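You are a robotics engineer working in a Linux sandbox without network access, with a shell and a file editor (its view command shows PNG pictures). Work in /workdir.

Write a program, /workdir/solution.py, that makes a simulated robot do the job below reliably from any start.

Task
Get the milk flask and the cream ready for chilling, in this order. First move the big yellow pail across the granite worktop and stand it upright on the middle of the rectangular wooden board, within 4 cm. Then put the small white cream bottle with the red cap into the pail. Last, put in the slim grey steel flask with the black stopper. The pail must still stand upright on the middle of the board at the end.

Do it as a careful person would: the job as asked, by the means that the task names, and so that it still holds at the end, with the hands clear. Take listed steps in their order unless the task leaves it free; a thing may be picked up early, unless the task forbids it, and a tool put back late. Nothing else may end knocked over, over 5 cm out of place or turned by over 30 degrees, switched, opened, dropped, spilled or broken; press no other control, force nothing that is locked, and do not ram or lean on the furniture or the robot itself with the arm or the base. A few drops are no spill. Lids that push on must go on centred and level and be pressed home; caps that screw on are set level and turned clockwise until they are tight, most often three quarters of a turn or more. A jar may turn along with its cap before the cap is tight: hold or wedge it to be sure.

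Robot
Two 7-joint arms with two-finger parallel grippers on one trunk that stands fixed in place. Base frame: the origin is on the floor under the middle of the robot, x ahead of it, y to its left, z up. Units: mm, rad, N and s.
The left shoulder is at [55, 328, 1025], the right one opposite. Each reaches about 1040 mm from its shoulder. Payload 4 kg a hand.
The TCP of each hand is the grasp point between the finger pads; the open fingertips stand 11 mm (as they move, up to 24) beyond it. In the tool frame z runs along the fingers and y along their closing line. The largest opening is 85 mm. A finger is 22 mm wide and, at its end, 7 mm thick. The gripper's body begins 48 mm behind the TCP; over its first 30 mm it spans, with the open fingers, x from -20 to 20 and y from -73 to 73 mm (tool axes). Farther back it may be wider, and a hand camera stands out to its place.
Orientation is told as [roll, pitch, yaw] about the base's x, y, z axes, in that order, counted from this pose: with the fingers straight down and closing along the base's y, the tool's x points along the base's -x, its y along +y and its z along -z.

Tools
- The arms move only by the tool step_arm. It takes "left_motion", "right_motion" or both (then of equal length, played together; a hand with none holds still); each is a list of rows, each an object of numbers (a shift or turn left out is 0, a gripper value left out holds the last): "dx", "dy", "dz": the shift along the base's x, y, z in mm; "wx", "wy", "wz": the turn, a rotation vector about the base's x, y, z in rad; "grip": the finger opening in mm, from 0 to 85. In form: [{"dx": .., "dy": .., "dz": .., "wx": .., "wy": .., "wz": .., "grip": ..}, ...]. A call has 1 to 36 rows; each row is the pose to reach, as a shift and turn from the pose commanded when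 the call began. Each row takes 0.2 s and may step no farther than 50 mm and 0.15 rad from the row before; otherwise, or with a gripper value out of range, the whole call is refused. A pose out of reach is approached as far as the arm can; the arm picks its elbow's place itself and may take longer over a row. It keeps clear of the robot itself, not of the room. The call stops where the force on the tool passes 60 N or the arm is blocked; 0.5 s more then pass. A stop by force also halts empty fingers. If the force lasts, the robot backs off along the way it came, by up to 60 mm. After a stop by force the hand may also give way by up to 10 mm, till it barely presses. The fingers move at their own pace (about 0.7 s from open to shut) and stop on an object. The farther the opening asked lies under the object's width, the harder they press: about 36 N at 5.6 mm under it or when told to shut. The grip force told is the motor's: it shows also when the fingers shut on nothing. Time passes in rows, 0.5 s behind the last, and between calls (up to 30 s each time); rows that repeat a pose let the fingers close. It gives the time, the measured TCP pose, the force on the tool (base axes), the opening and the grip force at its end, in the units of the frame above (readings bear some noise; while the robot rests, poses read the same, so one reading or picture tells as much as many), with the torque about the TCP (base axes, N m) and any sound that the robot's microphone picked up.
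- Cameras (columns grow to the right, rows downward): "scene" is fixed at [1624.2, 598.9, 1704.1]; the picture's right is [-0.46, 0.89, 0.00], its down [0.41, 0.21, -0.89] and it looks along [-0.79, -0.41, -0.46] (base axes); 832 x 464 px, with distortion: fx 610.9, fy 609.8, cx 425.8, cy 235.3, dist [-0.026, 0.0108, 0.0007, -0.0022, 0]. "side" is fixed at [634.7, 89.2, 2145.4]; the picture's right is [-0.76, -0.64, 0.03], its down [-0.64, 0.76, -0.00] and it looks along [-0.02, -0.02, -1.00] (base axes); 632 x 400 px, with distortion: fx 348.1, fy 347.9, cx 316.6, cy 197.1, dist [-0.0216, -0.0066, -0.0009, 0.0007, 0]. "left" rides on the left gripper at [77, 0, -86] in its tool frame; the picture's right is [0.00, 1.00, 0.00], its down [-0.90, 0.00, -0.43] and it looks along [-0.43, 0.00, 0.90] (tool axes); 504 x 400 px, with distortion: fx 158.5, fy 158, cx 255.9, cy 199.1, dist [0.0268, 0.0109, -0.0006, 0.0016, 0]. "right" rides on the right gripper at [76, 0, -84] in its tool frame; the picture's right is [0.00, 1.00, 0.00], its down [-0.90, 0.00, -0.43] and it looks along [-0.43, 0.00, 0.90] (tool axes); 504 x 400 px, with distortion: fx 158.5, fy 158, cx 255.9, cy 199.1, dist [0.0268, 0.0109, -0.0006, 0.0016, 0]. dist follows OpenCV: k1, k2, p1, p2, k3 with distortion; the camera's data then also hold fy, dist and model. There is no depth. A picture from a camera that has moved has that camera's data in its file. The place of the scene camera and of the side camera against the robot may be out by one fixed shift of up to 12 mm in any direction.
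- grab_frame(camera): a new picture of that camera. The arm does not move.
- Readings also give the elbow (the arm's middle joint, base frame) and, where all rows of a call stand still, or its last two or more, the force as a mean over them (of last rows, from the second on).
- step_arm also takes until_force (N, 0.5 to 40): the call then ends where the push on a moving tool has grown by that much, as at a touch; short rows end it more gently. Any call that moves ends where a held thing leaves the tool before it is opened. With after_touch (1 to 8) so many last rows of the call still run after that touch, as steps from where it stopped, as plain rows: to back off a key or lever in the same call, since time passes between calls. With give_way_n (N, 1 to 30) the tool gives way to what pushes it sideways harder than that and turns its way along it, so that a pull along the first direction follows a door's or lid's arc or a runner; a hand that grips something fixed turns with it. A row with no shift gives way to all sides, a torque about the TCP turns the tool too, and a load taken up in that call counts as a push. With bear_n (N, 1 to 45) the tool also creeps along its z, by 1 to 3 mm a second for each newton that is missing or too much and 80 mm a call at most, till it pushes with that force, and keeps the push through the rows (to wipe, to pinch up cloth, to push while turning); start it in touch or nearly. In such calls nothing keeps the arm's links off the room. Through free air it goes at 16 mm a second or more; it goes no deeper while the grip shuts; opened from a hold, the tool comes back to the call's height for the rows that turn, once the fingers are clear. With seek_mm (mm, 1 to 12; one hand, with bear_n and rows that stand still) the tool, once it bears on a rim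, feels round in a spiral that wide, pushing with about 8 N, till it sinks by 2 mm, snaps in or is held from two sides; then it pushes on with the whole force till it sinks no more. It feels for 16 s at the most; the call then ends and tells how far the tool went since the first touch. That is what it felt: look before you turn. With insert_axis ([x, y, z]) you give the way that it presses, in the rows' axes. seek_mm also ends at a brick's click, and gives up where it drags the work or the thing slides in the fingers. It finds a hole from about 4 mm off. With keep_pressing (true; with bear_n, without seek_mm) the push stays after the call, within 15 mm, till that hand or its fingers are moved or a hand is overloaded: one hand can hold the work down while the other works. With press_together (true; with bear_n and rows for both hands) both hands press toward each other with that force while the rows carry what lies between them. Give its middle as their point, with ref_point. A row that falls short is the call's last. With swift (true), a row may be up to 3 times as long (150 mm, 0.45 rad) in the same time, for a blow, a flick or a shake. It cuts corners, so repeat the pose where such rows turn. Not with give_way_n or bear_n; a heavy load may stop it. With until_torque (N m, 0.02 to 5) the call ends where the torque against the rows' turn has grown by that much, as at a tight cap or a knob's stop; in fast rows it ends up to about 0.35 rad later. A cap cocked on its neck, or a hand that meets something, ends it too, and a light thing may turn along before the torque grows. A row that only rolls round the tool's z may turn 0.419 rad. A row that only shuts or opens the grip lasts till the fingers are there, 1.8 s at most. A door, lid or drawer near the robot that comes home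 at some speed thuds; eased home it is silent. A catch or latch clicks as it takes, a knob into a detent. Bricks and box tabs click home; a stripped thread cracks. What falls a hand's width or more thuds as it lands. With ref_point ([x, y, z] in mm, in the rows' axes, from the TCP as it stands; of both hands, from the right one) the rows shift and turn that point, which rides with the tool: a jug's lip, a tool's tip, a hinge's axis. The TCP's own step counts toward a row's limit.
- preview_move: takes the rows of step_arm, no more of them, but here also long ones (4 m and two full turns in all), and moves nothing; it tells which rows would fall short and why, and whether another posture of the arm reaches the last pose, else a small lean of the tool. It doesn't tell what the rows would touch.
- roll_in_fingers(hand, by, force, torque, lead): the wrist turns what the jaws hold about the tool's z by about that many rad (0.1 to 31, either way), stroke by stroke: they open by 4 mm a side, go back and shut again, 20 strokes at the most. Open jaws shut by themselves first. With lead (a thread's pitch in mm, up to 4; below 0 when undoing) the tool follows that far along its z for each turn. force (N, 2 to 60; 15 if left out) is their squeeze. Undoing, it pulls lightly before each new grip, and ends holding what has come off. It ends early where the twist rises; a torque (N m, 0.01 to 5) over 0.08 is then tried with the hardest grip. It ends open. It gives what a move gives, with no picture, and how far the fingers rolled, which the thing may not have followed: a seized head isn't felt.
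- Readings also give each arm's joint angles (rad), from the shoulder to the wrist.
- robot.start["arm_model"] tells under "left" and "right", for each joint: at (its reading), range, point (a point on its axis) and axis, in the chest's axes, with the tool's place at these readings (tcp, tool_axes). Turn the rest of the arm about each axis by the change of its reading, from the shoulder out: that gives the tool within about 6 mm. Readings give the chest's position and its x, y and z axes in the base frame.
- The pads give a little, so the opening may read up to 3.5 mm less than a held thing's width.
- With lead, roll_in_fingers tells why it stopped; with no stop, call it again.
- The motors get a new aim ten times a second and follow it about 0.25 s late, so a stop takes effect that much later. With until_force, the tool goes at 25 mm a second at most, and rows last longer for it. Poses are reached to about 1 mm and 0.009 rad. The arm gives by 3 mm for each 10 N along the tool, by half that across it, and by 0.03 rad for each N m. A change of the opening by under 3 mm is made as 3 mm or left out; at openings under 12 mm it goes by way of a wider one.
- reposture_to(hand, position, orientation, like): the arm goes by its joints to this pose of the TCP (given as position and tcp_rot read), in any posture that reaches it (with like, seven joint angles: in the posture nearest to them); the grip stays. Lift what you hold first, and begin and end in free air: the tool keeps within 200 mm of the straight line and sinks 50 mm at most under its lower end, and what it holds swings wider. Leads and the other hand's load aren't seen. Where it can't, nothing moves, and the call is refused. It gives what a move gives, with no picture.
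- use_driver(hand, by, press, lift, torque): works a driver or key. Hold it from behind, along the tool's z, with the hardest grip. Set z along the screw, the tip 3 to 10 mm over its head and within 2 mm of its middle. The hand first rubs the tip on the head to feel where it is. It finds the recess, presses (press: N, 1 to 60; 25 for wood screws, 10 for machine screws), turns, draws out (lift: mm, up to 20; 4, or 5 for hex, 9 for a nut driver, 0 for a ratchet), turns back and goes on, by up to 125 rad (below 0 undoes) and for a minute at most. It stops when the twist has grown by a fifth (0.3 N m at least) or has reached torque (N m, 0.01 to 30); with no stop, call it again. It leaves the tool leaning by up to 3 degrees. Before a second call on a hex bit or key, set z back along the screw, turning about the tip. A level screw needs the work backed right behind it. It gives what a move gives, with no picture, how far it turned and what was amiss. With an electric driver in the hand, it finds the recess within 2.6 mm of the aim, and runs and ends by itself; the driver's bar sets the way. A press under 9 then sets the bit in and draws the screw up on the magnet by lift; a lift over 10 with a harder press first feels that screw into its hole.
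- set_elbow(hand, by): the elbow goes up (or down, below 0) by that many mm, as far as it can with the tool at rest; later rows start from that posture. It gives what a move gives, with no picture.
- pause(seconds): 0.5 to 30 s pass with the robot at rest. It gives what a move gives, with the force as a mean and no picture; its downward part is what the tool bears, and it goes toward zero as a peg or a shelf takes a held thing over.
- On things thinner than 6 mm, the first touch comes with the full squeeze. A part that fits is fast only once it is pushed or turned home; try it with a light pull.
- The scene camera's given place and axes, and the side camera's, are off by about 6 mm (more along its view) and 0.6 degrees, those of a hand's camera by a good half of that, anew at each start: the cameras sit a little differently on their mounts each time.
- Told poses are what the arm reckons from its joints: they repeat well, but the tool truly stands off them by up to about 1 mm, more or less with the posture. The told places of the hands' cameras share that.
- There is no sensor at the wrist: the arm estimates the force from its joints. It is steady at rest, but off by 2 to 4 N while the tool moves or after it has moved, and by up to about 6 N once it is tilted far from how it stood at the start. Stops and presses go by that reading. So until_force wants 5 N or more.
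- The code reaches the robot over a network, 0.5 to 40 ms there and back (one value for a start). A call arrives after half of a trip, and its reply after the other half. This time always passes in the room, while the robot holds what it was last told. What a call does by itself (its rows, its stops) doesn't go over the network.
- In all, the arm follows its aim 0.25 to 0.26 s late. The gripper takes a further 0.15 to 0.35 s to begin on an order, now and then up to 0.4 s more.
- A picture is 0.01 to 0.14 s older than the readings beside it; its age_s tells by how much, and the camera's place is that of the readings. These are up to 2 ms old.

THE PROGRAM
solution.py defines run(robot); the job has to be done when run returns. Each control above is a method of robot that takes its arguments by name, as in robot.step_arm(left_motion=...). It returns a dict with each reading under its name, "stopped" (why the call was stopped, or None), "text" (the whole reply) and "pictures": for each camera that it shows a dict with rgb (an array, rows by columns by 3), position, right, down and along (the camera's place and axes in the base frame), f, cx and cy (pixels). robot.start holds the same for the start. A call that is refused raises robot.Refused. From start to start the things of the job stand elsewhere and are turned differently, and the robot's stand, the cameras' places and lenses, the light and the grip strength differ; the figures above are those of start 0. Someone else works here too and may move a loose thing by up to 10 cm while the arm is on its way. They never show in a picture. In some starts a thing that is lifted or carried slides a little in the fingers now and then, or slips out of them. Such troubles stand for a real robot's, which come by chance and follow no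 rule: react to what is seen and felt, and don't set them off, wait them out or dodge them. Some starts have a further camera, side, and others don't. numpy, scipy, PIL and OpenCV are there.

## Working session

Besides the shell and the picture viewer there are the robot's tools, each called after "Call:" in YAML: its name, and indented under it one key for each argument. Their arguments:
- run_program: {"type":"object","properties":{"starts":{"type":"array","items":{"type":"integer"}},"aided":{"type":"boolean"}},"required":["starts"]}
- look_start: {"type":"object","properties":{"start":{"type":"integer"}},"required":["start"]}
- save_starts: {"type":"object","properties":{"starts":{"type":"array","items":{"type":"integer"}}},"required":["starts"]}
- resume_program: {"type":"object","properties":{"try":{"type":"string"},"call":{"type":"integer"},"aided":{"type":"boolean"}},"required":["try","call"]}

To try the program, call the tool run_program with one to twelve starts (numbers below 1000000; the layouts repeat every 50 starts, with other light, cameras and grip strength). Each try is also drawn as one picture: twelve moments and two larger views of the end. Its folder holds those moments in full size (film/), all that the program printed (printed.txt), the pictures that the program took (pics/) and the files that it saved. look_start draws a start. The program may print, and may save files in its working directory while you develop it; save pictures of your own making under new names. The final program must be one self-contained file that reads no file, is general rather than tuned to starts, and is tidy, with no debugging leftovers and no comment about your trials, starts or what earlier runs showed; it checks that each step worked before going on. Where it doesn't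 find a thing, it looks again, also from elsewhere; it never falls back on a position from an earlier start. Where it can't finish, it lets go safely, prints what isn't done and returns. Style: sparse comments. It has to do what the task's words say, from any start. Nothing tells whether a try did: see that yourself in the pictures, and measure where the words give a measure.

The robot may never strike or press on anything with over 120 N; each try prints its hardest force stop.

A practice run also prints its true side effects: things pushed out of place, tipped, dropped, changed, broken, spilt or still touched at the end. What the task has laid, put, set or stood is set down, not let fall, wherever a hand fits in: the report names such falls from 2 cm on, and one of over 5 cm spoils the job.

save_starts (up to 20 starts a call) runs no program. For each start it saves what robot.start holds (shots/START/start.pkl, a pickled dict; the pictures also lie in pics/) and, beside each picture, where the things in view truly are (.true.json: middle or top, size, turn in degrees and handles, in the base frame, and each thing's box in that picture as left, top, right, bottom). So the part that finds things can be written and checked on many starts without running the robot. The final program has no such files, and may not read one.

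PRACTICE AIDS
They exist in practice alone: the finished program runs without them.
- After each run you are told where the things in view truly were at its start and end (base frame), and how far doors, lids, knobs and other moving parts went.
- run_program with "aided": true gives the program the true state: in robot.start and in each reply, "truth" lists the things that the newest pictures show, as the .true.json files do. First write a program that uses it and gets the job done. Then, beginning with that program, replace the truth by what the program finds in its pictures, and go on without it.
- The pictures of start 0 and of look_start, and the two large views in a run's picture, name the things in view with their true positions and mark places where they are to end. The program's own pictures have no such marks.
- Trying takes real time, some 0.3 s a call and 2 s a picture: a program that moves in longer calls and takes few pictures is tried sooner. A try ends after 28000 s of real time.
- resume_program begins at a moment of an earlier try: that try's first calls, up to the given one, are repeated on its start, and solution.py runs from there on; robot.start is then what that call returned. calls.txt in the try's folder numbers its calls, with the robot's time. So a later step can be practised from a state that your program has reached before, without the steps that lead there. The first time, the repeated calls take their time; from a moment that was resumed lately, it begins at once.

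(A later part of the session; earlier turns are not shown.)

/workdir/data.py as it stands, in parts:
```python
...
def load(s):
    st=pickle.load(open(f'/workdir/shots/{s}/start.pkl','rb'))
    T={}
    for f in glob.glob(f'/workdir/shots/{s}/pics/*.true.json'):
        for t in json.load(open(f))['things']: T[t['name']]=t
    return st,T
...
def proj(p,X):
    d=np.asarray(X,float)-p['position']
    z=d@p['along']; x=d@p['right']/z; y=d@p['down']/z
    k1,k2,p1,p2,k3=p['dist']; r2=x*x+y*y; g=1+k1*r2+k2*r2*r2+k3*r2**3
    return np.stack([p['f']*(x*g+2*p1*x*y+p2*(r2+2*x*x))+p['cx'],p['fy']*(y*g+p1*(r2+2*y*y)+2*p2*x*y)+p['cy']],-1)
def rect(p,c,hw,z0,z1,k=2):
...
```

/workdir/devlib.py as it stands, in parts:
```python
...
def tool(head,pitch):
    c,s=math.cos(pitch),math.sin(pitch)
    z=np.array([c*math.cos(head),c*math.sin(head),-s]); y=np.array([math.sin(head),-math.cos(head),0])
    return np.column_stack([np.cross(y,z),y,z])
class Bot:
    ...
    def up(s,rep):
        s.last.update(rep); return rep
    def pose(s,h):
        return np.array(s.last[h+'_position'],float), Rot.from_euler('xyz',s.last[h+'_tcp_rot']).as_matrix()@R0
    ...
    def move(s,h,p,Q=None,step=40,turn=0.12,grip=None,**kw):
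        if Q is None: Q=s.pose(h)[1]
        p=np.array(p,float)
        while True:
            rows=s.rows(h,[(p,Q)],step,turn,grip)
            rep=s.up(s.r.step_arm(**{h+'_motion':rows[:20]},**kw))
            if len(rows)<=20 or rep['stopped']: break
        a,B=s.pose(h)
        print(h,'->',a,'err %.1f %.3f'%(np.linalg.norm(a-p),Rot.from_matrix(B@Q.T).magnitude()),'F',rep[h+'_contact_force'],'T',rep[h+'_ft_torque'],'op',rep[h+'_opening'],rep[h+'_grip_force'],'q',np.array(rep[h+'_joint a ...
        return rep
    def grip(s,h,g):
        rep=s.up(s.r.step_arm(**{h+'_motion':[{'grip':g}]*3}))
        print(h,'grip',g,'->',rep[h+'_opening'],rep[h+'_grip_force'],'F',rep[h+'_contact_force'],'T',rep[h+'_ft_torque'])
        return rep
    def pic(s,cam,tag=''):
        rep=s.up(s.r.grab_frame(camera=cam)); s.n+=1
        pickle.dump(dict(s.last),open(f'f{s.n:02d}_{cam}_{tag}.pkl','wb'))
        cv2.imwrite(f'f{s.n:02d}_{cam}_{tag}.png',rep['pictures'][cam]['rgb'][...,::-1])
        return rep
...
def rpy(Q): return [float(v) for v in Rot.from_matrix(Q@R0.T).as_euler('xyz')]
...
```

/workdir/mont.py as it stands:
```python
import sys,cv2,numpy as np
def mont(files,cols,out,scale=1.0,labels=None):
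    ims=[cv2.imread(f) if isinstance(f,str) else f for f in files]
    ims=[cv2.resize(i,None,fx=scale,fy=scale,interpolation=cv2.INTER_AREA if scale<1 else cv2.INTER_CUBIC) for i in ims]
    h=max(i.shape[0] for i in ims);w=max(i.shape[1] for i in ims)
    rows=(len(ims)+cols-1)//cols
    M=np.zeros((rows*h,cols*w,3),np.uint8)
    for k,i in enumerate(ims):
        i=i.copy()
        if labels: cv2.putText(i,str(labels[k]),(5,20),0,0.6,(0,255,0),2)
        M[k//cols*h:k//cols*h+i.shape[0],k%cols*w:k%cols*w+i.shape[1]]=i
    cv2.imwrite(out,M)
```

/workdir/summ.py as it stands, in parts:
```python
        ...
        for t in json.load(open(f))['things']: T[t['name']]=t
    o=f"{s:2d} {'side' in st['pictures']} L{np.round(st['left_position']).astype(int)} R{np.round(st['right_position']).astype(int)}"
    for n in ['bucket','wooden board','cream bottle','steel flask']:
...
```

```bash
cd /workdir; cut -c1-125 runs/008_start1/printed.txt | sed 's/ q \[.*//'
```

```text
left -> [ 373.3  335.3 1239.6] err 0.5 0.004 F [-1.5, 0.7, 0.4] T [-0.37, -0.1, -0.07] op 85.2 0.1
   ### s [ 573.  358. 1032.] tilt 0 [900.0, 1165.0] rel n 93 t 90 z -308
===== 45 12 0.25
left -> [ 537.5  225.5 1203.1] err 0.3 0.006 F [-1.1, 1.9, 0.2] T [-0.32, -0.18, -0.19] op 45.2 0.2
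   ### above [ 573.  358. 1032.] tilt 0 [900.0, 1165.0] rel n -137 t -0 z -171
left -> [ 538.7  230.7 1152.6] err 0.5 0.006 F [-3.1, 0.5, -0.9] T [-0.22, -0.47, -0.05] op 45.2 0.0
left grip 0 -> 9.2 27.4 F [-4.4, -0.6, -1.3] T [0.03, -0.55, 0.15]
   ### shut [ 574.  359. 1033.] tilt 0 [900.0, 1166.0] rel n -133 t 0 z -120
left -> [ 539.2  230.4 1164.6] err 0.7 0.026 F [-4.6, 1.2, -5.9] T [-0.83, -0.64, -0.19] op 8.0 26.8
   ### roll [ 576.  362. 1049.] tilt 2 [911.0, 1187.0] rel n -137 t 1 z -116
left -> [ 538.   231.1 1198.9] err 1.3 0.015 F [-1.8, 0.6, -6.0] T [-0.8, -0.31, -0.37] op 8.0 27.3
   ### lift [ 576.  367. 1088.] tilt 4 [944.0, 1233.0] rel n -141 t 2 z -111
left -> [ 579.2  191.1 1197.2] err 1.0 0.012 F [-2.0, -0.5, -4.9] T [-0.55, -0.27, 0.09] op 8.0 26.9
left -> [ 538.5  230.5 1198.5] err 0.7 0.011 F [-2.4, 1.2, -4.2] T [-0.73, -0.12, -0.2] op 8.0 26.6
   ### later [ 574.  365. 1085.] tilt 3 [944.0, 1227.0] rel n -139 t -1 z -114
left -> [ 538.7  230.2 1163.4] err 0.7 0.003 F [-2.4, 0.9, -3.5] T [-0.76, -0.05, -0.17] op 8.0 26.8
left -> [ 539.6  230.8 1154.9] err 2.0 0.031 F [-3.0, -0.6, 1.5] T [-0.05, -0.5, -0.1] op 8.8 26.4
left grip 45 -> 44.8 0.1 F [-2.5, -0.5, -1.4] T [-0.02, -0.6, 0.22]
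left -> [ 536.9  225.1 1201.4] err 1.5 0.006 F [-1.4, 1.5, -3.6] T [-0.26, -0.52, -0.23] op 44.8 0.1
   ### after [ 574.  355. 1032.] tilt 0 [900.0, 1165.0] rel n -135 t 2 z -169
===== 40 8 0.3
left -> [ 538.5  221.9 1206.1] err 0.7 0.004 F [-0.3, 2.2, -2.0] T [-0.38, -0.35, -0.28] op 44.8 0.1
   ### above [ 574.  355. 1032.] tilt 0 [900.0, 1165.0] rel n -138 t -0 z -174
left -> [ 540.2  228.  1156.7] err 0.8 0.004 F [-1.8, 0.4, -2.0] T [-0.3, -0.3, -0.04] op 44.8 0.0
left grip 0 -> 9.6 27.0 F [-2.1, -1.2, -1.2] T [-0.23, -0.33, -0.08]
   ### shut [ 575.  356. 1033.] tilt 0 [900.0, 1166.0] rel n -133 t 1 z -125
left -> [ 539.9  227.4 1167.5] err 1.6 0.016 F [-3.4, -0.3, -5.7] T [-0.72, -0.35, 0.0] op 8.8 27.2
   ### roll [ 581.  360. 1048.] tilt 2 [911.0, 1186.0] rel n -139 t 5 z -120
left -> [ 538.9  226.8 1202.6] err 1.2 0.017 F [-3.6, 0.2, -5.4] T [-0.75, -0.22, -0.19] op 8.8 27.0
   ### lift [ 581.  362. 1087.] tilt 3 [945.0, 1229.0] rel n -141 t 6 z -116
left -> [ 580.6  188.7 1201.5] err 1.6 0.005 F [-1.1, 1.1, -4.5] T [-0.94, -0.08, -0.26] op 9.2 27.1
left -> [ 539.6  227.1 1202.6] err 0.7 0.005 F [-1.9, 0.8, -5.8] T [-0.69, -0.3, -0.12] op 9.2 27.0
   ### later [ 580.  357. 1081.] tilt 1 [945.0, 1217.0] rel n -136 t 5 z -122
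left -> [ 539.7  227.1 1166.7] err 0.5 0.005 F [-2.3, 1.1, -3.8] T [-0.82, 0.15, -0.18] op 9.6 27.1
left -> [ 540.   226.8 1158.8] err 1.9 0.028 F [-1.5, -1.2, 1.0] T [-0.07, -0.28, -0.13] op 9.6 26.8
left grip 45 -> 44.8 0.0 F [-1.5, 0.3, -0.6] T [-0.06, -0.21, -0.03]
left -> [ 538.8  221.7 1205.5] err 1.4 0.049 F [-1.6, 1.3, -2.4] T [-0.27, -0.35, -0.23] op 44.8 0.0
   ### after [ 578.  353. 1032.] tilt 0 [900.0, 1165.0] rel n -137 t 4 z -174
===== 50 17 0.22
left -> [ 542.5  221.3 1197.5] err 0.4 0.006 F [-0.7, 0.3, -0.9] T [-0.09, -0.25, -0.03] op 44.8 0.0
   ### above [ 578.  353. 1032.] tilt 0 [900.0, 1165.0] rel n -136 t 0 z -166
left -> [ 544.5  225.9 1147.8] err 0.7 0.004 F [-3.2, 1.0, -1.9] T [-0.34, -0.69, -0.01] op 44.8 0.1
left grip 0 -> 9.6 26.4 F [-4.3, -0.7, 0.9] T [0.18, -0.53, 0.43]
   ### shut [ 580.  354. 1033.] tilt 0 [900.0, 1166.0] rel n -133 t 0 z -115
left -> [ 543.3  226.8 1160.2] err 0.9 0.024 F [-1.9, 1.0, -5.9] T [-0.72, -0.44, -0.25] op 8.0 26.9
   ### roll [ 575.  359. 1051.] tilt 2 [912.0, 1191.0] rel n -136 t -4 z -109
left -> [ 543.2  225.6 1193.1] err 1.1 0.010 F [-0.6, 0.6, -5.5] T [-0.79, -0.17, -0.26] op 8.0 26.9
   ### lift [ 577.  361. 1088.] tilt 4 [943.0, 1233.0] rel n -140 t -2 z -105
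left -> [ 584.8  186.4 1192.9] err 0.8 0.010 F [-2.4, 0.5, -6.1] T [-0.89, -0.26, -0.32] op 8.0 27.1
left -> [ 543.7  226.2 1192.8] err 0.5 0.007 F [-1.4, 0.2, -4.9] T [-0.78, -0.18, -0.13] op 8.0 26.9
   ### later [ 577.  360. 1086.] tilt 3 [943.0, 1228.0] rel n -138 t -3 z -107
left -> [ 543.5  226.4 1158.6] err 0.8 0.007 F [-1.9, 1.9, -4.0] T [-0.98, -0.03, -0.24] op 8.0 26.8
left -> [ 546.3  225.5 1150.9] err 3.7 0.032 F [-3.5, -0.8, 0.6] T [0.32, -0.87, 0.04] op 9.2 26.2
left grip 45 -> 44.8 0.1 F [-2.5, 0.7, -0.4] T [-0.15, -0.5, -0.09]
left -> [ 540.4  221.2 1195.4] err 3.3 0.005 F [-1.7, -0.1, -2.7] T [-0.17, -0.51, -0.09] op 44.8 0.2
   ### after [ 578.  348. 1033.] tilt 0 [900.0, 1165.0] rel n -132 t 4 z -162
===== 35 4 0.3
left -> [ 542.8  214.5 1210.4] err 0.6 0.006 F [-1.3, 2.3, -1.3] T [-0.5, -0.22, -0.45] op 44.8 0.0
   ### above [ 607.  359. 1032.] tilt 0 [900.0, 1165.0] rel n -156 t 25 z -178
left -> [ 571.2  226.1 1210.9] err 0.5 0.005 F [-2.9, 0.4, -1.6] T [-0.3, -0.53, -0.07] op 44.8 0.1
   ### above [ 607.  359. 1032.] tilt 0 [900.0, 1165.0] rel n -138 t 0 z -179
left -> [ 572.9  231.2 1160.5] err 0.6 0.007 F [-0.5, 0.7, -0.4] T [-0.13, -0.18, -0.1] op 44.8 0.1
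left grip 0 -> 8.8 26.8 F [-4.3, 1.5, -0.4] T [-0.08, -0.41, 0.05]
   ### shut [ 613.  359. 1033.] tilt 0 [900.0, 1165.0] rel n -134 t 5 z -128
left -> [ 571.6  230.8 1172.9] err 1.1 0.023 F [-1.5, 0.9, -5.9] T [-0.77, -0.26, -0.29] op 8.0 26.8
   ### roll [ 613.  356. 1040.] tilt 2 [899.0, 1180.0] rel n -132 t 8 z -133
left -> [ 572.7  232.  1205.6] err 1.1 0.016 F [-2.5, 1.9, -6.9] T [-0.91, -0.2, -0.43] op 8.0 26.8
   ### lift [ 616.  361. 1077.] tilt 1 [942.0, 1213.0] rel n -136 t 8 z -129
left -> [ 612.5  190.2 1207. ] err 1.2 0.003 F [-1.2, 0.3, -5.0] T [-0.69, 0.01, -0.09] op 8.0 26.4
left -> [ 573.4  230.7 1205.8] err 0.8 0.000 F [-0.7, -0.8, -4.5] T [-0.61, 0.06, -0.11] op 8.0 26.9
   ### later [ 616.  358. 1076.] tilt 1 [939.0, 1213.0] rel n -134 t 8 z -130
left -> [ 572.   231.6 1170.7] err 1.0 0.003 F [-3.1, 0.3, -3.9] T [-0.56, -0.03, -0.03] op 8.0 27.0
left -> [ 574.   231.2 1162.3] err 1.8 0.023 F [-2.2, -0.5, -1.5] T [-0.34, -0.51, -0.17] op 8.8 27.4
left grip 45 -> 45.2 0.1 F [-1.1, -0.7, -1.0] T [-0.18, -0.21, -0.06]
left -> [ 570.4  224.7 1208.9] err 2.2 0.034 F [-0.4, 1.6, -3.4] T [-0.24, -0.52, -0.33] op 45.2 0.1
   ### after [ 615.  357. 1032.] tilt 0 [900.0, 1165.0] rel n -139 t 9 z -177
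```

```bash
cd /workdir; cat > solution.py <<'E'
import sys; sys.path.insert(0,'/workdir')
from devlib import *
def run(robot):
    b=Bot(robot)
    like={'left':[-2.17,0.18,-2.56,1.37,0.37,1.18,-0.35],'right':[1.16,-0.24,0.6,1.4,0.52,1.24,-0.51]}
    for h in ['left','right']:
        p,Q=b.pose(h)
        rep=b.move(h,p+[0,0,110])
        b.up(robot.reposture_to(hand=h,position=[480,p[1]*0.8,1340],orientation=rpy(tool(0,math.radians(40))),like=like[h]))
    Q=tool(0,0)
    b.move('left',[720,200,1400],Q)
    b.move('right',[560,-60,1380],tool(math.pi/2,-0.25))
    for roll in [0,math.pi/2]:
        b.move('left',[720,200,1400],Q@Rot.from_rotvec([0,0,roll]).as_matrix())
        for g in [85,33]:
            b.grip('left',g); b.pic('right',f'{roll:.0f}_{g}')
E
```

```text
(no output)
```

Call:
run_program:
  starts: [3]

```text
start 3: the program ran to its end; ended at 33 s after 16 calls; force stops 0; side effects: none; picture: runs/009_start3/film.png
truly, at the start (base frame, mm): bucket middle [629.0, 394.0, 1032.0], turned 130.0 degrees; wooden board middle [911.0, 247.0, 908.0], turned 45.0 degrees; cream bottle middle [801.0, -143.0, 984.0], turned -23.0 degrees; pail top [629.0, 394.0, 904.0], turned 130.0 degrees; steel flask middle [962.0, -271.0, 1017.0], turned 165.0 degrees; oven function knob middle [456.0, -429.0, 792.0], turned to 0.0 degrees (shut 0.0, open 120.0); oven temperature knob middle [542.0, -320.0, 792.0], turned to 0.0 degrees (shut 0.0, open 255.0); bucket handle middle [731.0, 479.0, 1138.0], turned to 93.0 degrees (shut 93.0, open -93.0); front left burner knob middle [372.0, -535.0, 792.0], turned to 0.0 degrees (shut 0.0, open 180.0); black scarf middle [191.0, 671.0, 946.0], its own corners [[158.0, 849.0, 903.0], [66.0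, 669.0, 846.0], [217.0, 552.0, 851.0], [362.0, 674.0, 906.0]], 46% lying open; back left burner knob middle [323.0, -598.0, 792.0], turned to 0.0 degrees (shut 0.0, open 180.0); oven timer knob middle [625.0, -215.0, 792.0], turned to 0.0 degrees (shut 0.0, open 240.0)
truly, at the end (base frame, mm): bucket middle [629.0, 394.0, 1032.0], turned 130.0 degrees; wooden board middle [911.0, 247.0, 908.0], turned 45.0 degrees; cream bottle middle [801.0, -143.0, 984.0], turned -23.0 degrees; pail top [629.0, 394.0, 904.0], turned 130.0 degrees; steel flask middle [962.0, -271.0, 1017.0], turned 165.0 degrees; bucket handle middle [731.0, 479.0, 1138.0], turned to 93.0 degrees (shut 93.0, open -93.0); lid middle [801.0, -143.0, 1063.0], turned -23.0 degrees
truly, parts that move: oven function knob turns from 0 (shut) to 120 (open) degrees: 0 at the start, 0 to 0 on the way, 0 at the end; oven temperature knob turns from 0 (shut) to 255 (open) degrees: 0 at the start, 0 to 0 on the way, 0 at the end; bucket handle turns from 93 (shut) to -93 (open) degrees: 93 at the start, 93 to 93 on the way, 93 at the end; front left burner knob turns from 0 (shut) to 180 (open) degrees: 0 at the start, 0 to 0 on the way, 0 at the end; back left burner knob turns from 0 (shut) to 180 (open) degrees: 0 at the start, 0 to 0 on the way, 0 at the end; oven timer knob turns from 0 (shut) to 240 (open) degrees: 0 at the start, 0 to 0 on the way, 0 at the end
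left -> [ 373.5  335.2 1239.8] err 0.4 0.002 F [-0.2, 1.1, 1.5] T [-0.11, -0.07, -0.02] op 85.3 0.0 q [-2.07 -0.33 -1.42  1.17 -0.35  1.99 -2.64] elb [ 118.  202. 1422.] None []
right -> [ 373.5 -335.6 1238.9] err 0.4 0.002 F [0.3, -2.3, -0.7] T [0.43, 0.0, -0.03] op 85.3 0.1 q [ 1.26  0.29  1.84  1.23 -0.31  1.98 -2.68] elb [ 111. -213. 1426.] None []
left -> [ 720.4  199.6 1399.6] err 0.7 0.006 F [1.1, -2.6, 2.3] T [-0.05, 0.35, 0.24] op 85.3 0.0 q [-2.23 -0.21 -2.38  1.53  2.04  0.18 -2.2 ] elb [ 102.  248. 1436.] None []
right -> [ 560.   -59.8 1380. ] err 0.2 0.003 F [-3.0, -1.2, -0.7] T [0.2, -0.18, -0.48] op 85.3 0.0 q [ 2.63 -1.47  0.78  1.39  0.6   0.78  0.65] elb [ 428. -529. 1073.] None []
left -> [ 720.2  199.4 1399.6] err 0.7 0.001 F [-0.1, -0.4, 2.4] T [0.05, 0.42, -0.09] op 85.3 0.0 q [-2.25 -0.2  -2.4   1.54  2.09  0.18 -2.24] elb [ 102.  251. 1436.] None []
left grip 85 -> 85.3 0.0 F [-0.1, -0.6, 2.3] T [0.05, 0.41, -0.08]
left grip 33 -> 33.2 0.0 F [-0.2, -0.5, 2.3] T [0.05, 0.41, -0.09]
left -> [ 719.2  199.8 1400.7] err 1.1 0.004 F [1.0, -1.4, 3.3] T [0.06, 0.66, 0.12] op 33.2 0.1 q [-2.   -0.28 -2.03  1.53  2.58  0.08 -1.26] elb [  97.  214. 1428.] None []
left grip 85 -> 85.3 0.1 F [2.5, -1.0, 2.4] T [0.02, 0.48, 0.1]
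left grip 33 -> 33.2 0.1 F [2.6, -0.9, 2.4] T [0.01, 0.49, 0.08]
```

```bash
cd /workdir; python3 - <<'E'
from data import *
from devlib import *
from mont import *
ims=[]
for f in sorted(glob.glob('runs/009_start3/f0*.pkl')):
    r=pickle.load(open(f,'rb')); p=r['pictures']['right']
    P=np.array(r['left_position']); k=2.2
    a,z=np.meshgrid(np.arange(-380,40,1/k),np.arange(130,-100,-1/k))
    X=P+a[...,None]*np.array([1,0,0.])+z[...,None]*np.array([0,0,1.])
    uv=proj(p,X).astype(np.float32)
    im=cv2.remap(p['rgb'][...,::-1].copy(),uv[...,0],uv[...,1],cv2.INTER_CUBIC)
    im=(255*(im/255.)**0.7).astype(np.uint8); o=im.copy()
    for zz in range(-100,130,20):
        y=int((130-zz)*k); cv2.line(o,(0,y),(im.shape[1],y),(0,255,0)); cv2.putText(im,str(zz),(2,y),0,0.4,(0,0,255))
    for aa in range(-380,40,20):
        x=int((aa+380)*k); cv2.line(o,(x,0),(x,im.shape[0]),(0,255,0)); cv2.putText(im,str(aa),(x-12,12),0,0.36,(0,0,255))
    ims.append(cv2.addWeighted(im,0.75,o,0.25,0))
mont(ims,2,'v/a.png')
E
```

```text
(no output)
```

View /workdir/v/a.png

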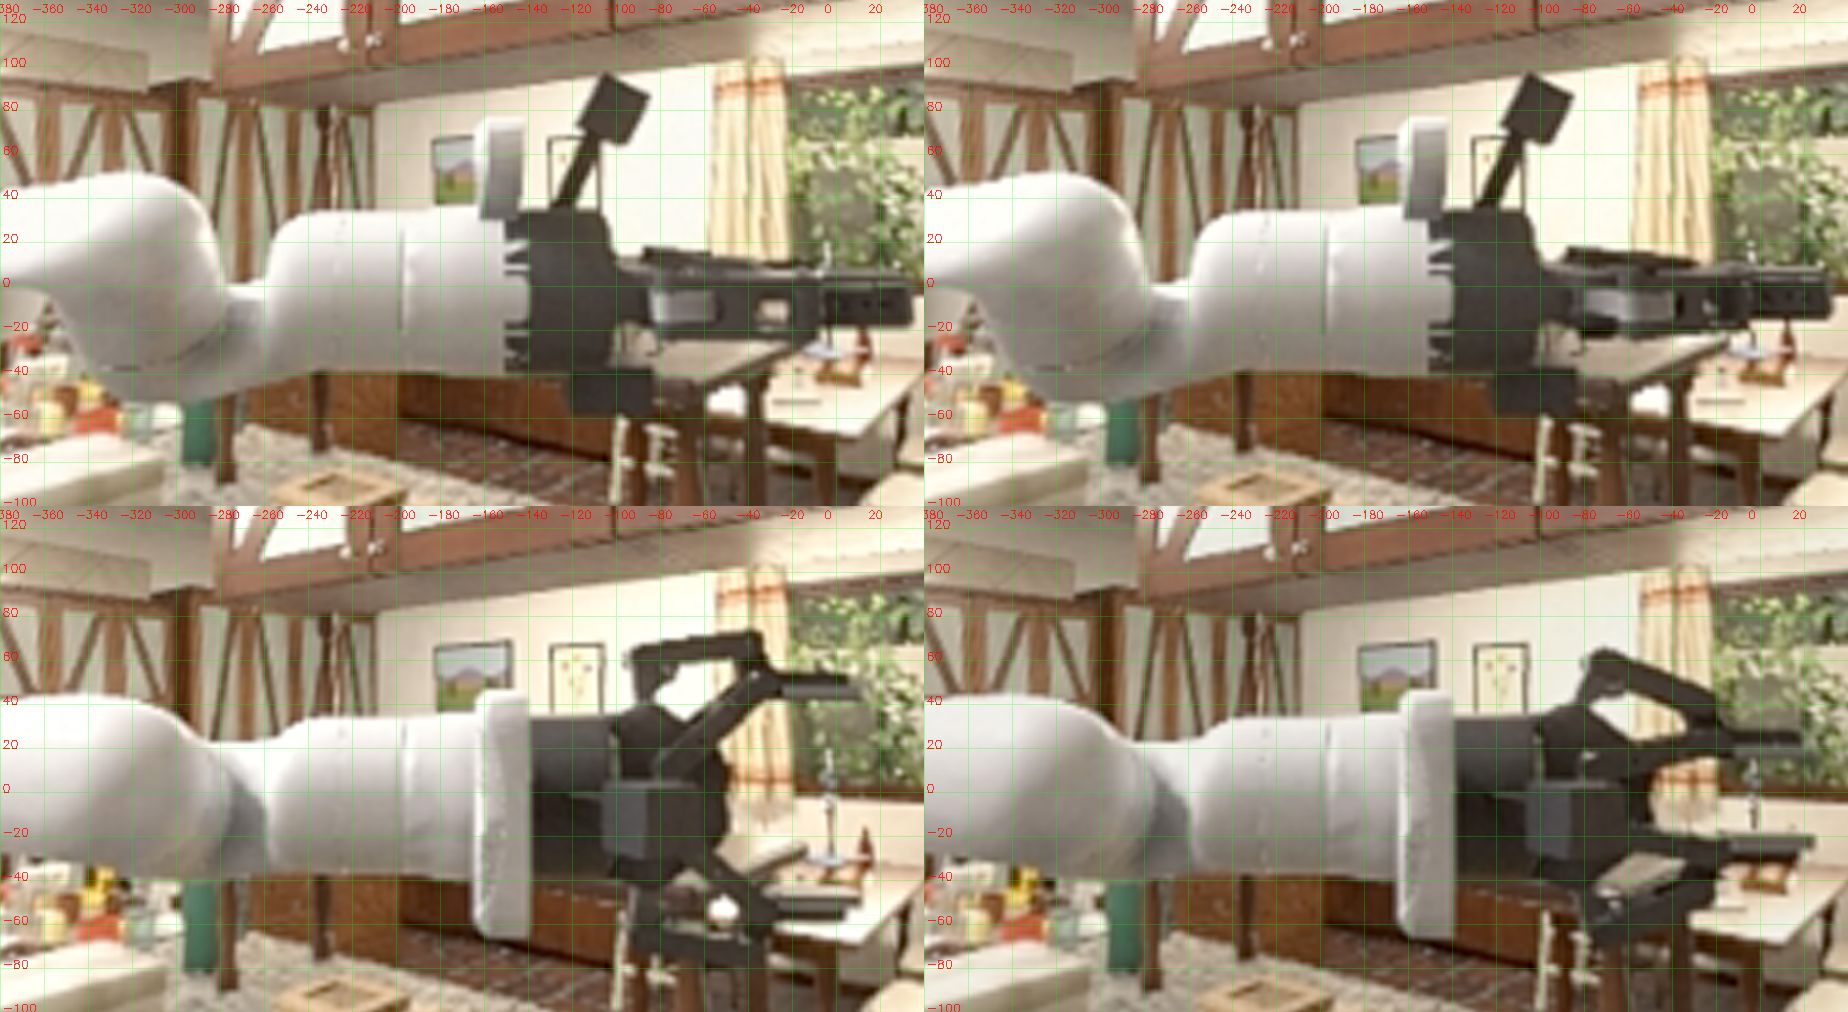

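```bash
cd /workdir; python3 - <<'E'
from data import *
from mont import *
ims=[]
for s,h in [(1,'right'),(10,'right'),(15,'right'),(12,'left'),(5,'left'),(21,'left'),(4,'left'),(18,'left')]:
    st,T=load(s); p=st['pictures']['scene']; P=np.array(st[h+'_position'])
    im=rect(p,P,120,1100,1340,1.8); ims.append((255*(im/255.)**0.55).astype(np.uint8))
mont(ims,4,'v/a.png')
E
```

```text
(no output)
```

View /workdir/v/a.png

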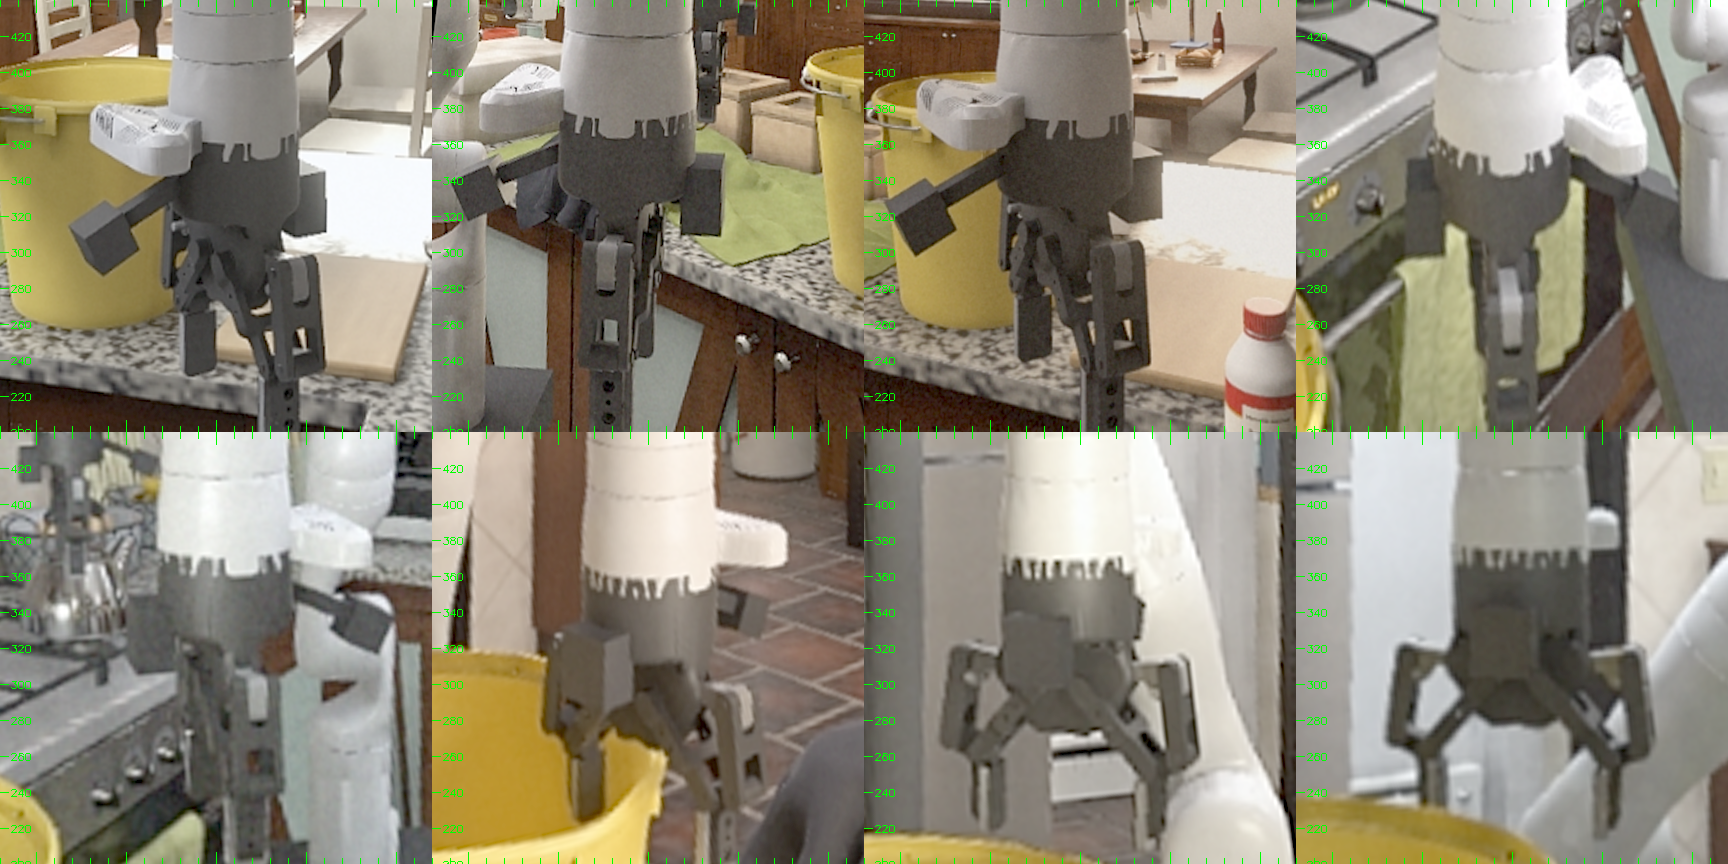

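```bash
mkdir -p /workdir/src; cd /workdir
cat > src/a_head.py <<'E'
"""Stand the yellow pail on the wooden board, then put the cream bottle and the steel flask into it.

Lengths are in mm. A pose is [x, y, z, heading, pitch, roll] of the TCP: pitch counts down from
level, and at roll 0 the fingers close sideways with the hand camera on top.
"""
import itertools
import math
from dataclasses import dataclass, replace

import cv2
import numpy as np
from scipy import ndimage
from scipy.optimize import least_squares
from scipy.spatial.transform import Rotation

WORKTOP = 900.0
BOARD_SIZE = (300.0, 200.0)
BOARD_TOP = WORKTOP + 16.0
PAIL_HEIGHT, PAIL_FLOOR = 265.0, 4.0
PAIL_FOOT, PAIL_RIM = 101.0, 133.0
PAIL_TAPER = 0.11

WRIST, UPPER_ARM, FOREARM = 309.5, 421.0, 314.0
REACH = 729.0
UP = np.array([0.0, 0.0, 1.0])
TOOL_DOWN = np.diag([-1.0, 1.0, -1.0])


@dataclass(frozen=True)
class Bottle:
    name: str
    radius: float
    shoulder: float
    cap_radius: float
    cap_foot: float
    height: float
    grip_height: float
    opening: float


CREAM = Bottle("cream bottle", 31.0, 128.0, 17.0, 155.0, 171.0, 162.0, 64.0)
FLASK = Bottle("steel flask", 37.0, 200.0, 34.0, 216.0, 238.0, 225.0, 85.0)


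class Trouble(Exception):
    """A step did not work; it may be tried again after a fresh look."""


def direction(angle):
    angle = np.asarray(angle, float)
    return np.stack([np.cos(angle), np.sin(angle), np.zeros_like(angle)], -1)


def bearing(vector):
    return np.arctan2(vector[..., 1], vector[..., 0])


def span(a, b):
    """Distance seen from above."""
    return np.linalg.norm(np.asarray(a)[..., :2] - np.asarray(b)[..., :2], axis=-1)


def wrap(angle):
    return (angle + math.pi) % (2 * math.pi) - math.pi


def at_height(point, z):
    return np.array([point[0], point[1], z], float)


def axes_of(poses):
    heading, pitch, roll = (np.asarray(poses)[..., i, None] for i in (3, 4, 5))
    ahead = direction(heading[..., 0])
    z = ahead * np.cos(pitch) - UP * np.sin(pitch)
    x = ahead * np.sin(pitch) + UP * np.cos(pitch)
    y = np.cross(z, x)
    return np.stack([x * np.cos(roll) + y * np.sin(roll), y * np.cos(roll) - x * np.sin(roll), z], -1)


def pose_of(position, axes):
    pose = np.array([*position, bearing(axes[:, 2]), -math.asin(np.clip(axes[2, 2], -1, 1)), 0.0])
    pose[5] = math.atan2(axes[:, 0] @ axes_of(pose)[:, 1], axes[:, 0] @ axes_of(pose)[:, 0])
    return pose


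def shifted(pose, shift):
    return np.asarray(pose) + np.concatenate([shift, np.zeros(3)])


def polyline(corners, step=12.0):
    """Points along straight legs; angles (all but the first three numbers) count 200 mm a radian."""
    corners = np.array(corners, float)
    corners[:, 3:] = np.unwrap(corners[:, 3:], axis=0)
    points = [corners[:1]]
    for a, b in zip(corners, corners[1:]):
        length = np.linalg.norm((b - a)[:3]) + 200 * np.linalg.norm((b - a)[3:])
        points.append(np.linspace(a, b, math.ceil(length / step) + 1)[1:])
    return np.concatenate(points)
E
cat > src/c_plan.py <<'E'
# ---------------------------------------------------------------- clearance and reach

def hand_spheres(opening):
    """Rows of x, y, z (tool axes) and radius that cover the hand."""
    half, tip = opening / 2, 24 - 13 * (opening / 85) ** 2
    balls = [(0, 0, z, 39) for z in range(-130, -260, -18)] + [(0, 0, -285, 48), (0, 0, -315, 54), (78, 0, -100, 20)]
    for side in (-1, 1):
        knuckle = 52 + opening / 20
        balls += [(-46, 8 * side, z, 13) for z in (-92, -110)]
        balls += [(0, 18 * side, z, 21) for z in (-68, -92)]
        balls += [(57, 28 * side, -152, 19), (0, knuckle * side, -76, 16), (0, (half + 16) * side, tip - 50, 16),
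                  (0, (half + 16 + knuckle) / 2 * side, tip / 2 - 63, 16)]
        balls += [(x, (half + 4) * side, tip - back, 6) for x in (-6, 6) for back in (5, 18, 31)]
    return np.array(balls, float)


def gap_to_pail(points, pail):
    """Distance from the pail's wall, inside or outside."""
    r, z = span(points, pail) - PAIL_FOOT, points[..., 2] - pail[2]
    lean, rise = PAIL_RIM - 3 - PAIL_FOOT, PAIL_HEIGHT - 4
    along = np.clip((r * lean + z * rise) / (lean ** 2 + rise ** 2), 0, 1)
    return np.minimum(np.hypot(r - along * lean, z - along * rise) - 2, np.hypot(r - lean - 3, z - rise) - 5)


def gap_to_bottle(points, bottle, foot):
    r, z = span(points, foot), points[..., 2] - foot[2]
    gaps = [np.hypot(np.maximum(r - radius, 0), np.maximum(z - top, 0)) + np.minimum(np.maximum(r - radius, z - top), 0)
            for radius, top in ((bottle.radius, bottle.shoulder + 10), (bottle.cap_radius, bottle.height))]
    return np.minimum(*gaps)


@dataclass
class Scene:
    """The feet of the pail and of the bottles that have to be kept clear of."""
    pail: np.ndarray
    bottles: dict

    def without(self, bottle):
        return Scene(self.pail, {b: foot for b, foot in self.bottles.items() if b != bottle})

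    def gap(self, points):
        gaps = [gap_to_bottle(points, bottle, foot) for bottle, foot in self.bottles.items()]
        return np.min(gaps + [gap_to_pail(points, self.pail)], axis=0)

    def hand_gap(self, poses, opening):
        balls = hand_spheres(opening)
        centres = poses[..., None, :3] + balls[:, :3] @ np.swapaxes(axes_of(poses), -1, -2)
        return (np.minimum(self.gap(centres), centres[..., 2] - BOARD_TOP) - balls[:, 3]).min(-1)

    def load_gap(self, poses, feet, bottle):
        """Clearance of a hand and the bottle that hangs in it, its foot at the given places."""
        axis = poses[..., :3] - feet
        axis = axis / np.linalg.norm(axis, axis=-1, keepdims=True)
        across = direction(poses[..., 3] + math.pi / 2)
        turns = np.linspace(0, 2 * math.pi, 16, endpoint=False)[:, None]
        edge = feet[..., None, :] + bottle.radius * (
            np.cos(turns) * across[..., None, :] + np.sin(turns) * np.cross(axis, across)[..., None, :])
        core = feet[..., None, :] + np.linspace(bottle.radius, bottle.shoulder, 7)[:, None] * axis[..., None, :]
        return np.min([self.hand_gap(poses, 2 * bottle.cap_radius), self.gap(edge).min(-1),
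                       self.gap(core).min(-1) - bottle.radius], axis=0)


def spare_reach(shoulder, poses):
    wrist = poses[..., :3] - WRIST * axes_of(poses)[..., 2]
    return REACH - np.linalg.norm(wrist - shoulder, axis=-1)


def wrist_bend(shoulder, poses):
    """How far the tool points below the forearm when the elbow is up; the wrist flips near zero."""
    wrist = poses[..., :3] - WRIST * axes_of(poses)[..., 2] - shoulder
    reach = np.linalg.norm(wrist, axis=-1)
    fold = np.arccos(np.clip((FOREARM ** 2 + reach ** 2 - UPPER_ARM ** 2) / (2 * FOREARM * reach), -1, 1))
    return np.arcsin(wrist[..., 2] / reach) - fold + poses[..., 4]


def holding(shoulder, feet, skew, pitch, length):
    """Poses for a bottle gripped at this pitch, swung out only as far as the reach demands.

    Returns the poses and the bottle's tilt; skew is the heading against the line from the shoulder.
    """
    heading = bearing(feet - shoulder) + skew
    ahead, away = direction(heading), feet - shoulder
    back, rise = WRIST * np.cos(pitch), length + WRIST * np.sin(pitch)
    lever, out = np.hypot(back, rise), (away * ahead).sum(-1)
    needed = ((away ** 2).sum(-1) + lever ** 2 - (REACH - 1) ** 2) / (2 * lever * np.hypot(out, away[..., 2]))
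    tilt = np.maximum(np.arctan2(rise, back) + np.arctan2(away[..., 2], out) - np.arccos(np.clip(needed, -1, 1)), 0)
    tcp = feet + length * (UP * np.cos(tilt)[..., None] - ahead * np.sin(tilt)[..., None])
    angles = np.stack(np.broadcast_arrays(heading, pitch - tilt, 0.0), -1)
    return np.concatenate([tcp, angles], -1), tilt


PITCHES = np.radians(np.arange(15.0, 63.0, 2.0))
SPOTS = np.concatenate([radius * direction(np.radians(np.arange(0, 360, 12))) for radius in (30, 42, 50, 57)])


def backed_off(pose, distance):
    """The pose drawn back from a grip, a little steeper than along the fingers."""
    slope = pose[..., 4, None] + 0.2
    way = UP * np.sin(slope) - direction(pose[..., 3]) * np.cos(slope)
    return pose + distance * np.concatenate([way, np.zeros_like(way)], -1)


def grip_options(shoulder, bottle, foot, scene):
    """For each pitch the best skew at which to grip or stand a bottle here, and its score (0: only just)."""
    skews = np.radians(np.arange(-48, 49, 6))
    poses, tilt = holding(shoulder, foot, skews[None], PITCHES[:, None], bottle.grip_height)
    scene = scene.without(bottle)
    gap = np.min([scene.hand_gap(backed_off(poses, back), bottle.opening) for back in (0, 25, 50, 80, 120, 160)], 0)
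    score = np.minimum(np.minimum(gap - 6, spare_reach(shoulder, poses) - 4), 20)
    score -= 8 * np.abs(skews) + 40 * np.maximum(0.25 - wrist_bend(shoulder, poses), 0) * (score > 10)
    score = np.where(tilt > 0, -99, score)
    return skews[score.argmax(1)], score.max(1)


def stow_options(shoulder, bottle, scene, lift):
    """For each pitch and spot in the pail the best skew at which to let the bottle go, and its clearance."""
    skews = np.radians([-12, -6, 0, 6, 12])
    scene = scene.without(bottle)
    feet = (scene.pail + SPOTS + UP * (PAIL_FLOOR + lift))[None, :, None]
    gaps = []
    for height in (0, 30, 70):
        poses, tilt = holding(shoulder, feet + UP * height, skews, PITCHES[:, None, None], bottle.grip_height)
        gaps.append(scene.hand_gap(poses, 2 * bottle.cap_radius + 14))
        if height == 0:
            gaps.append(np.where(tilt > 0, -99, 99))
    wall = scene.gap(feet + UP * 5) - bottle.radius
    gap = np.minimum(np.min(gaps, 0), wall) - 4 * np.abs(skews)
    return skews[gap.argmax(-1)], gap.max(-1)
E
cat > t_plan.py <<'E'
import sys,time
exec(open('src/a_head.py').read()); exec(open('src/c_plan.py').read())
from data import load
np.set_printoptions(suppress=True,precision=0,linewidth=200)
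S=np.array([60,330,1025.])
for D in [760,800,830,850,865,880,905]:
  for lift in ([0] if D<850 else [0,15,30,45]):
    sc=Scene(np.array([60+D,330,916.]),{})
    t=time.time()
    _,a=stow_options(S,CREAM,sc,lift); _,b=stow_options(S,FLASK,sc,0 if D<870 else lift)
    A=a.max(0);B=b.max(0); sep=span(SPOTS[:,None],SPOTS[None])-68
    M=np.minimum(np.minimum(A[:,None],B[None]),sep-2); i,j=np.unravel_index(M.argmax(),M.shape)
    print(D,lift,'alone %.0f %.0f'%(A.max(),B.max()),'pair %.0f'%M.max(),SPOTS[i,:2],np.degrees(PITCHES[a[:,i].argmax()]).round(),SPOTS[j,:2],np.degrees(PITCHES[b[:,j].argmax()]).round(),'%.1fs'%(time.time()-t))
E
python3 t_plan.py
```

```text
760 0 alone 39 33 pair 15 [25. 43.] 59.0 [  4. -42.] 59.0 0.4s
800 0 alone 35 33 pair 14 [25. 43.] 55.0 [  4. -42.] 53.0 0.3s
830 0 alone 23 33 pair 14 [25. 43.] 49.0 [ 13. -40.] 47.0 0.4s
850 0 alone 13 32 pair 11 [40. 29.] 45.0 [ 15. -48.] 43.0 0.3s
850 15 alone 18 32 pair 13 [38. 42.] 43.0 [ 13. -40.] 43.0 0.3s
850 30 alone 26 32 pair 15 [38. 42.] 41.0 [ 13. -40.] 43.0 0.4s
850 45 alone 32 32 pair 16 [ 38. -42.] 37.0 [13. 40.] 43.0 0.4s
865 0 alone 2 30 pair 2 [46. 34.] 41.0 [ -3. -30.] 43.0 0.3s
865 15 alone 10 30 pair 10 [52. 23.] 39.0 [ 15. -48.] 39.0 0.4s
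865 30 alone 17 30 pair 14 [38. 42.] 39.0 [ 13. -40.] 41.0 0.3s
865 45 alone 25 30 pair 14 [29. 49.] 39.0 [ 21. -36.] 39.0 0.4s
880 0 alone -7 24 pair -7 [42.  0.] 39.0 [-20.  22.] 45.0 0.4s
880 15 alone 1 29 pair 1 [27. 12.] 41.0 [-41.  -9.] 47.0 0.4s
880 30 alone 9 31 pair 9 [41.  9.] 37.0 [-38.  17.] 45.0 0.3s
880 45 alone 16 36 pair 16 [42.  0.] 35.0 [-40.  29.] 39.0 0.4s
905 0 alone -16 13 pair -16 [-50.   0.] 25.0 [30.  0.] 31.0 0.3s
905 15 alone -14 21 pair -14 [-50.   0.] 21.0 [30.  0.] 29.0 0.3s
905 30 alone -7 26 pair -7 [24. 18.] 35.0 [-41.   9.] 41.0 0.3s
905 45 alone 3 31 pair 3 [30.  0.] 33.0 [-33.  37.] 39.0 0.4s
```

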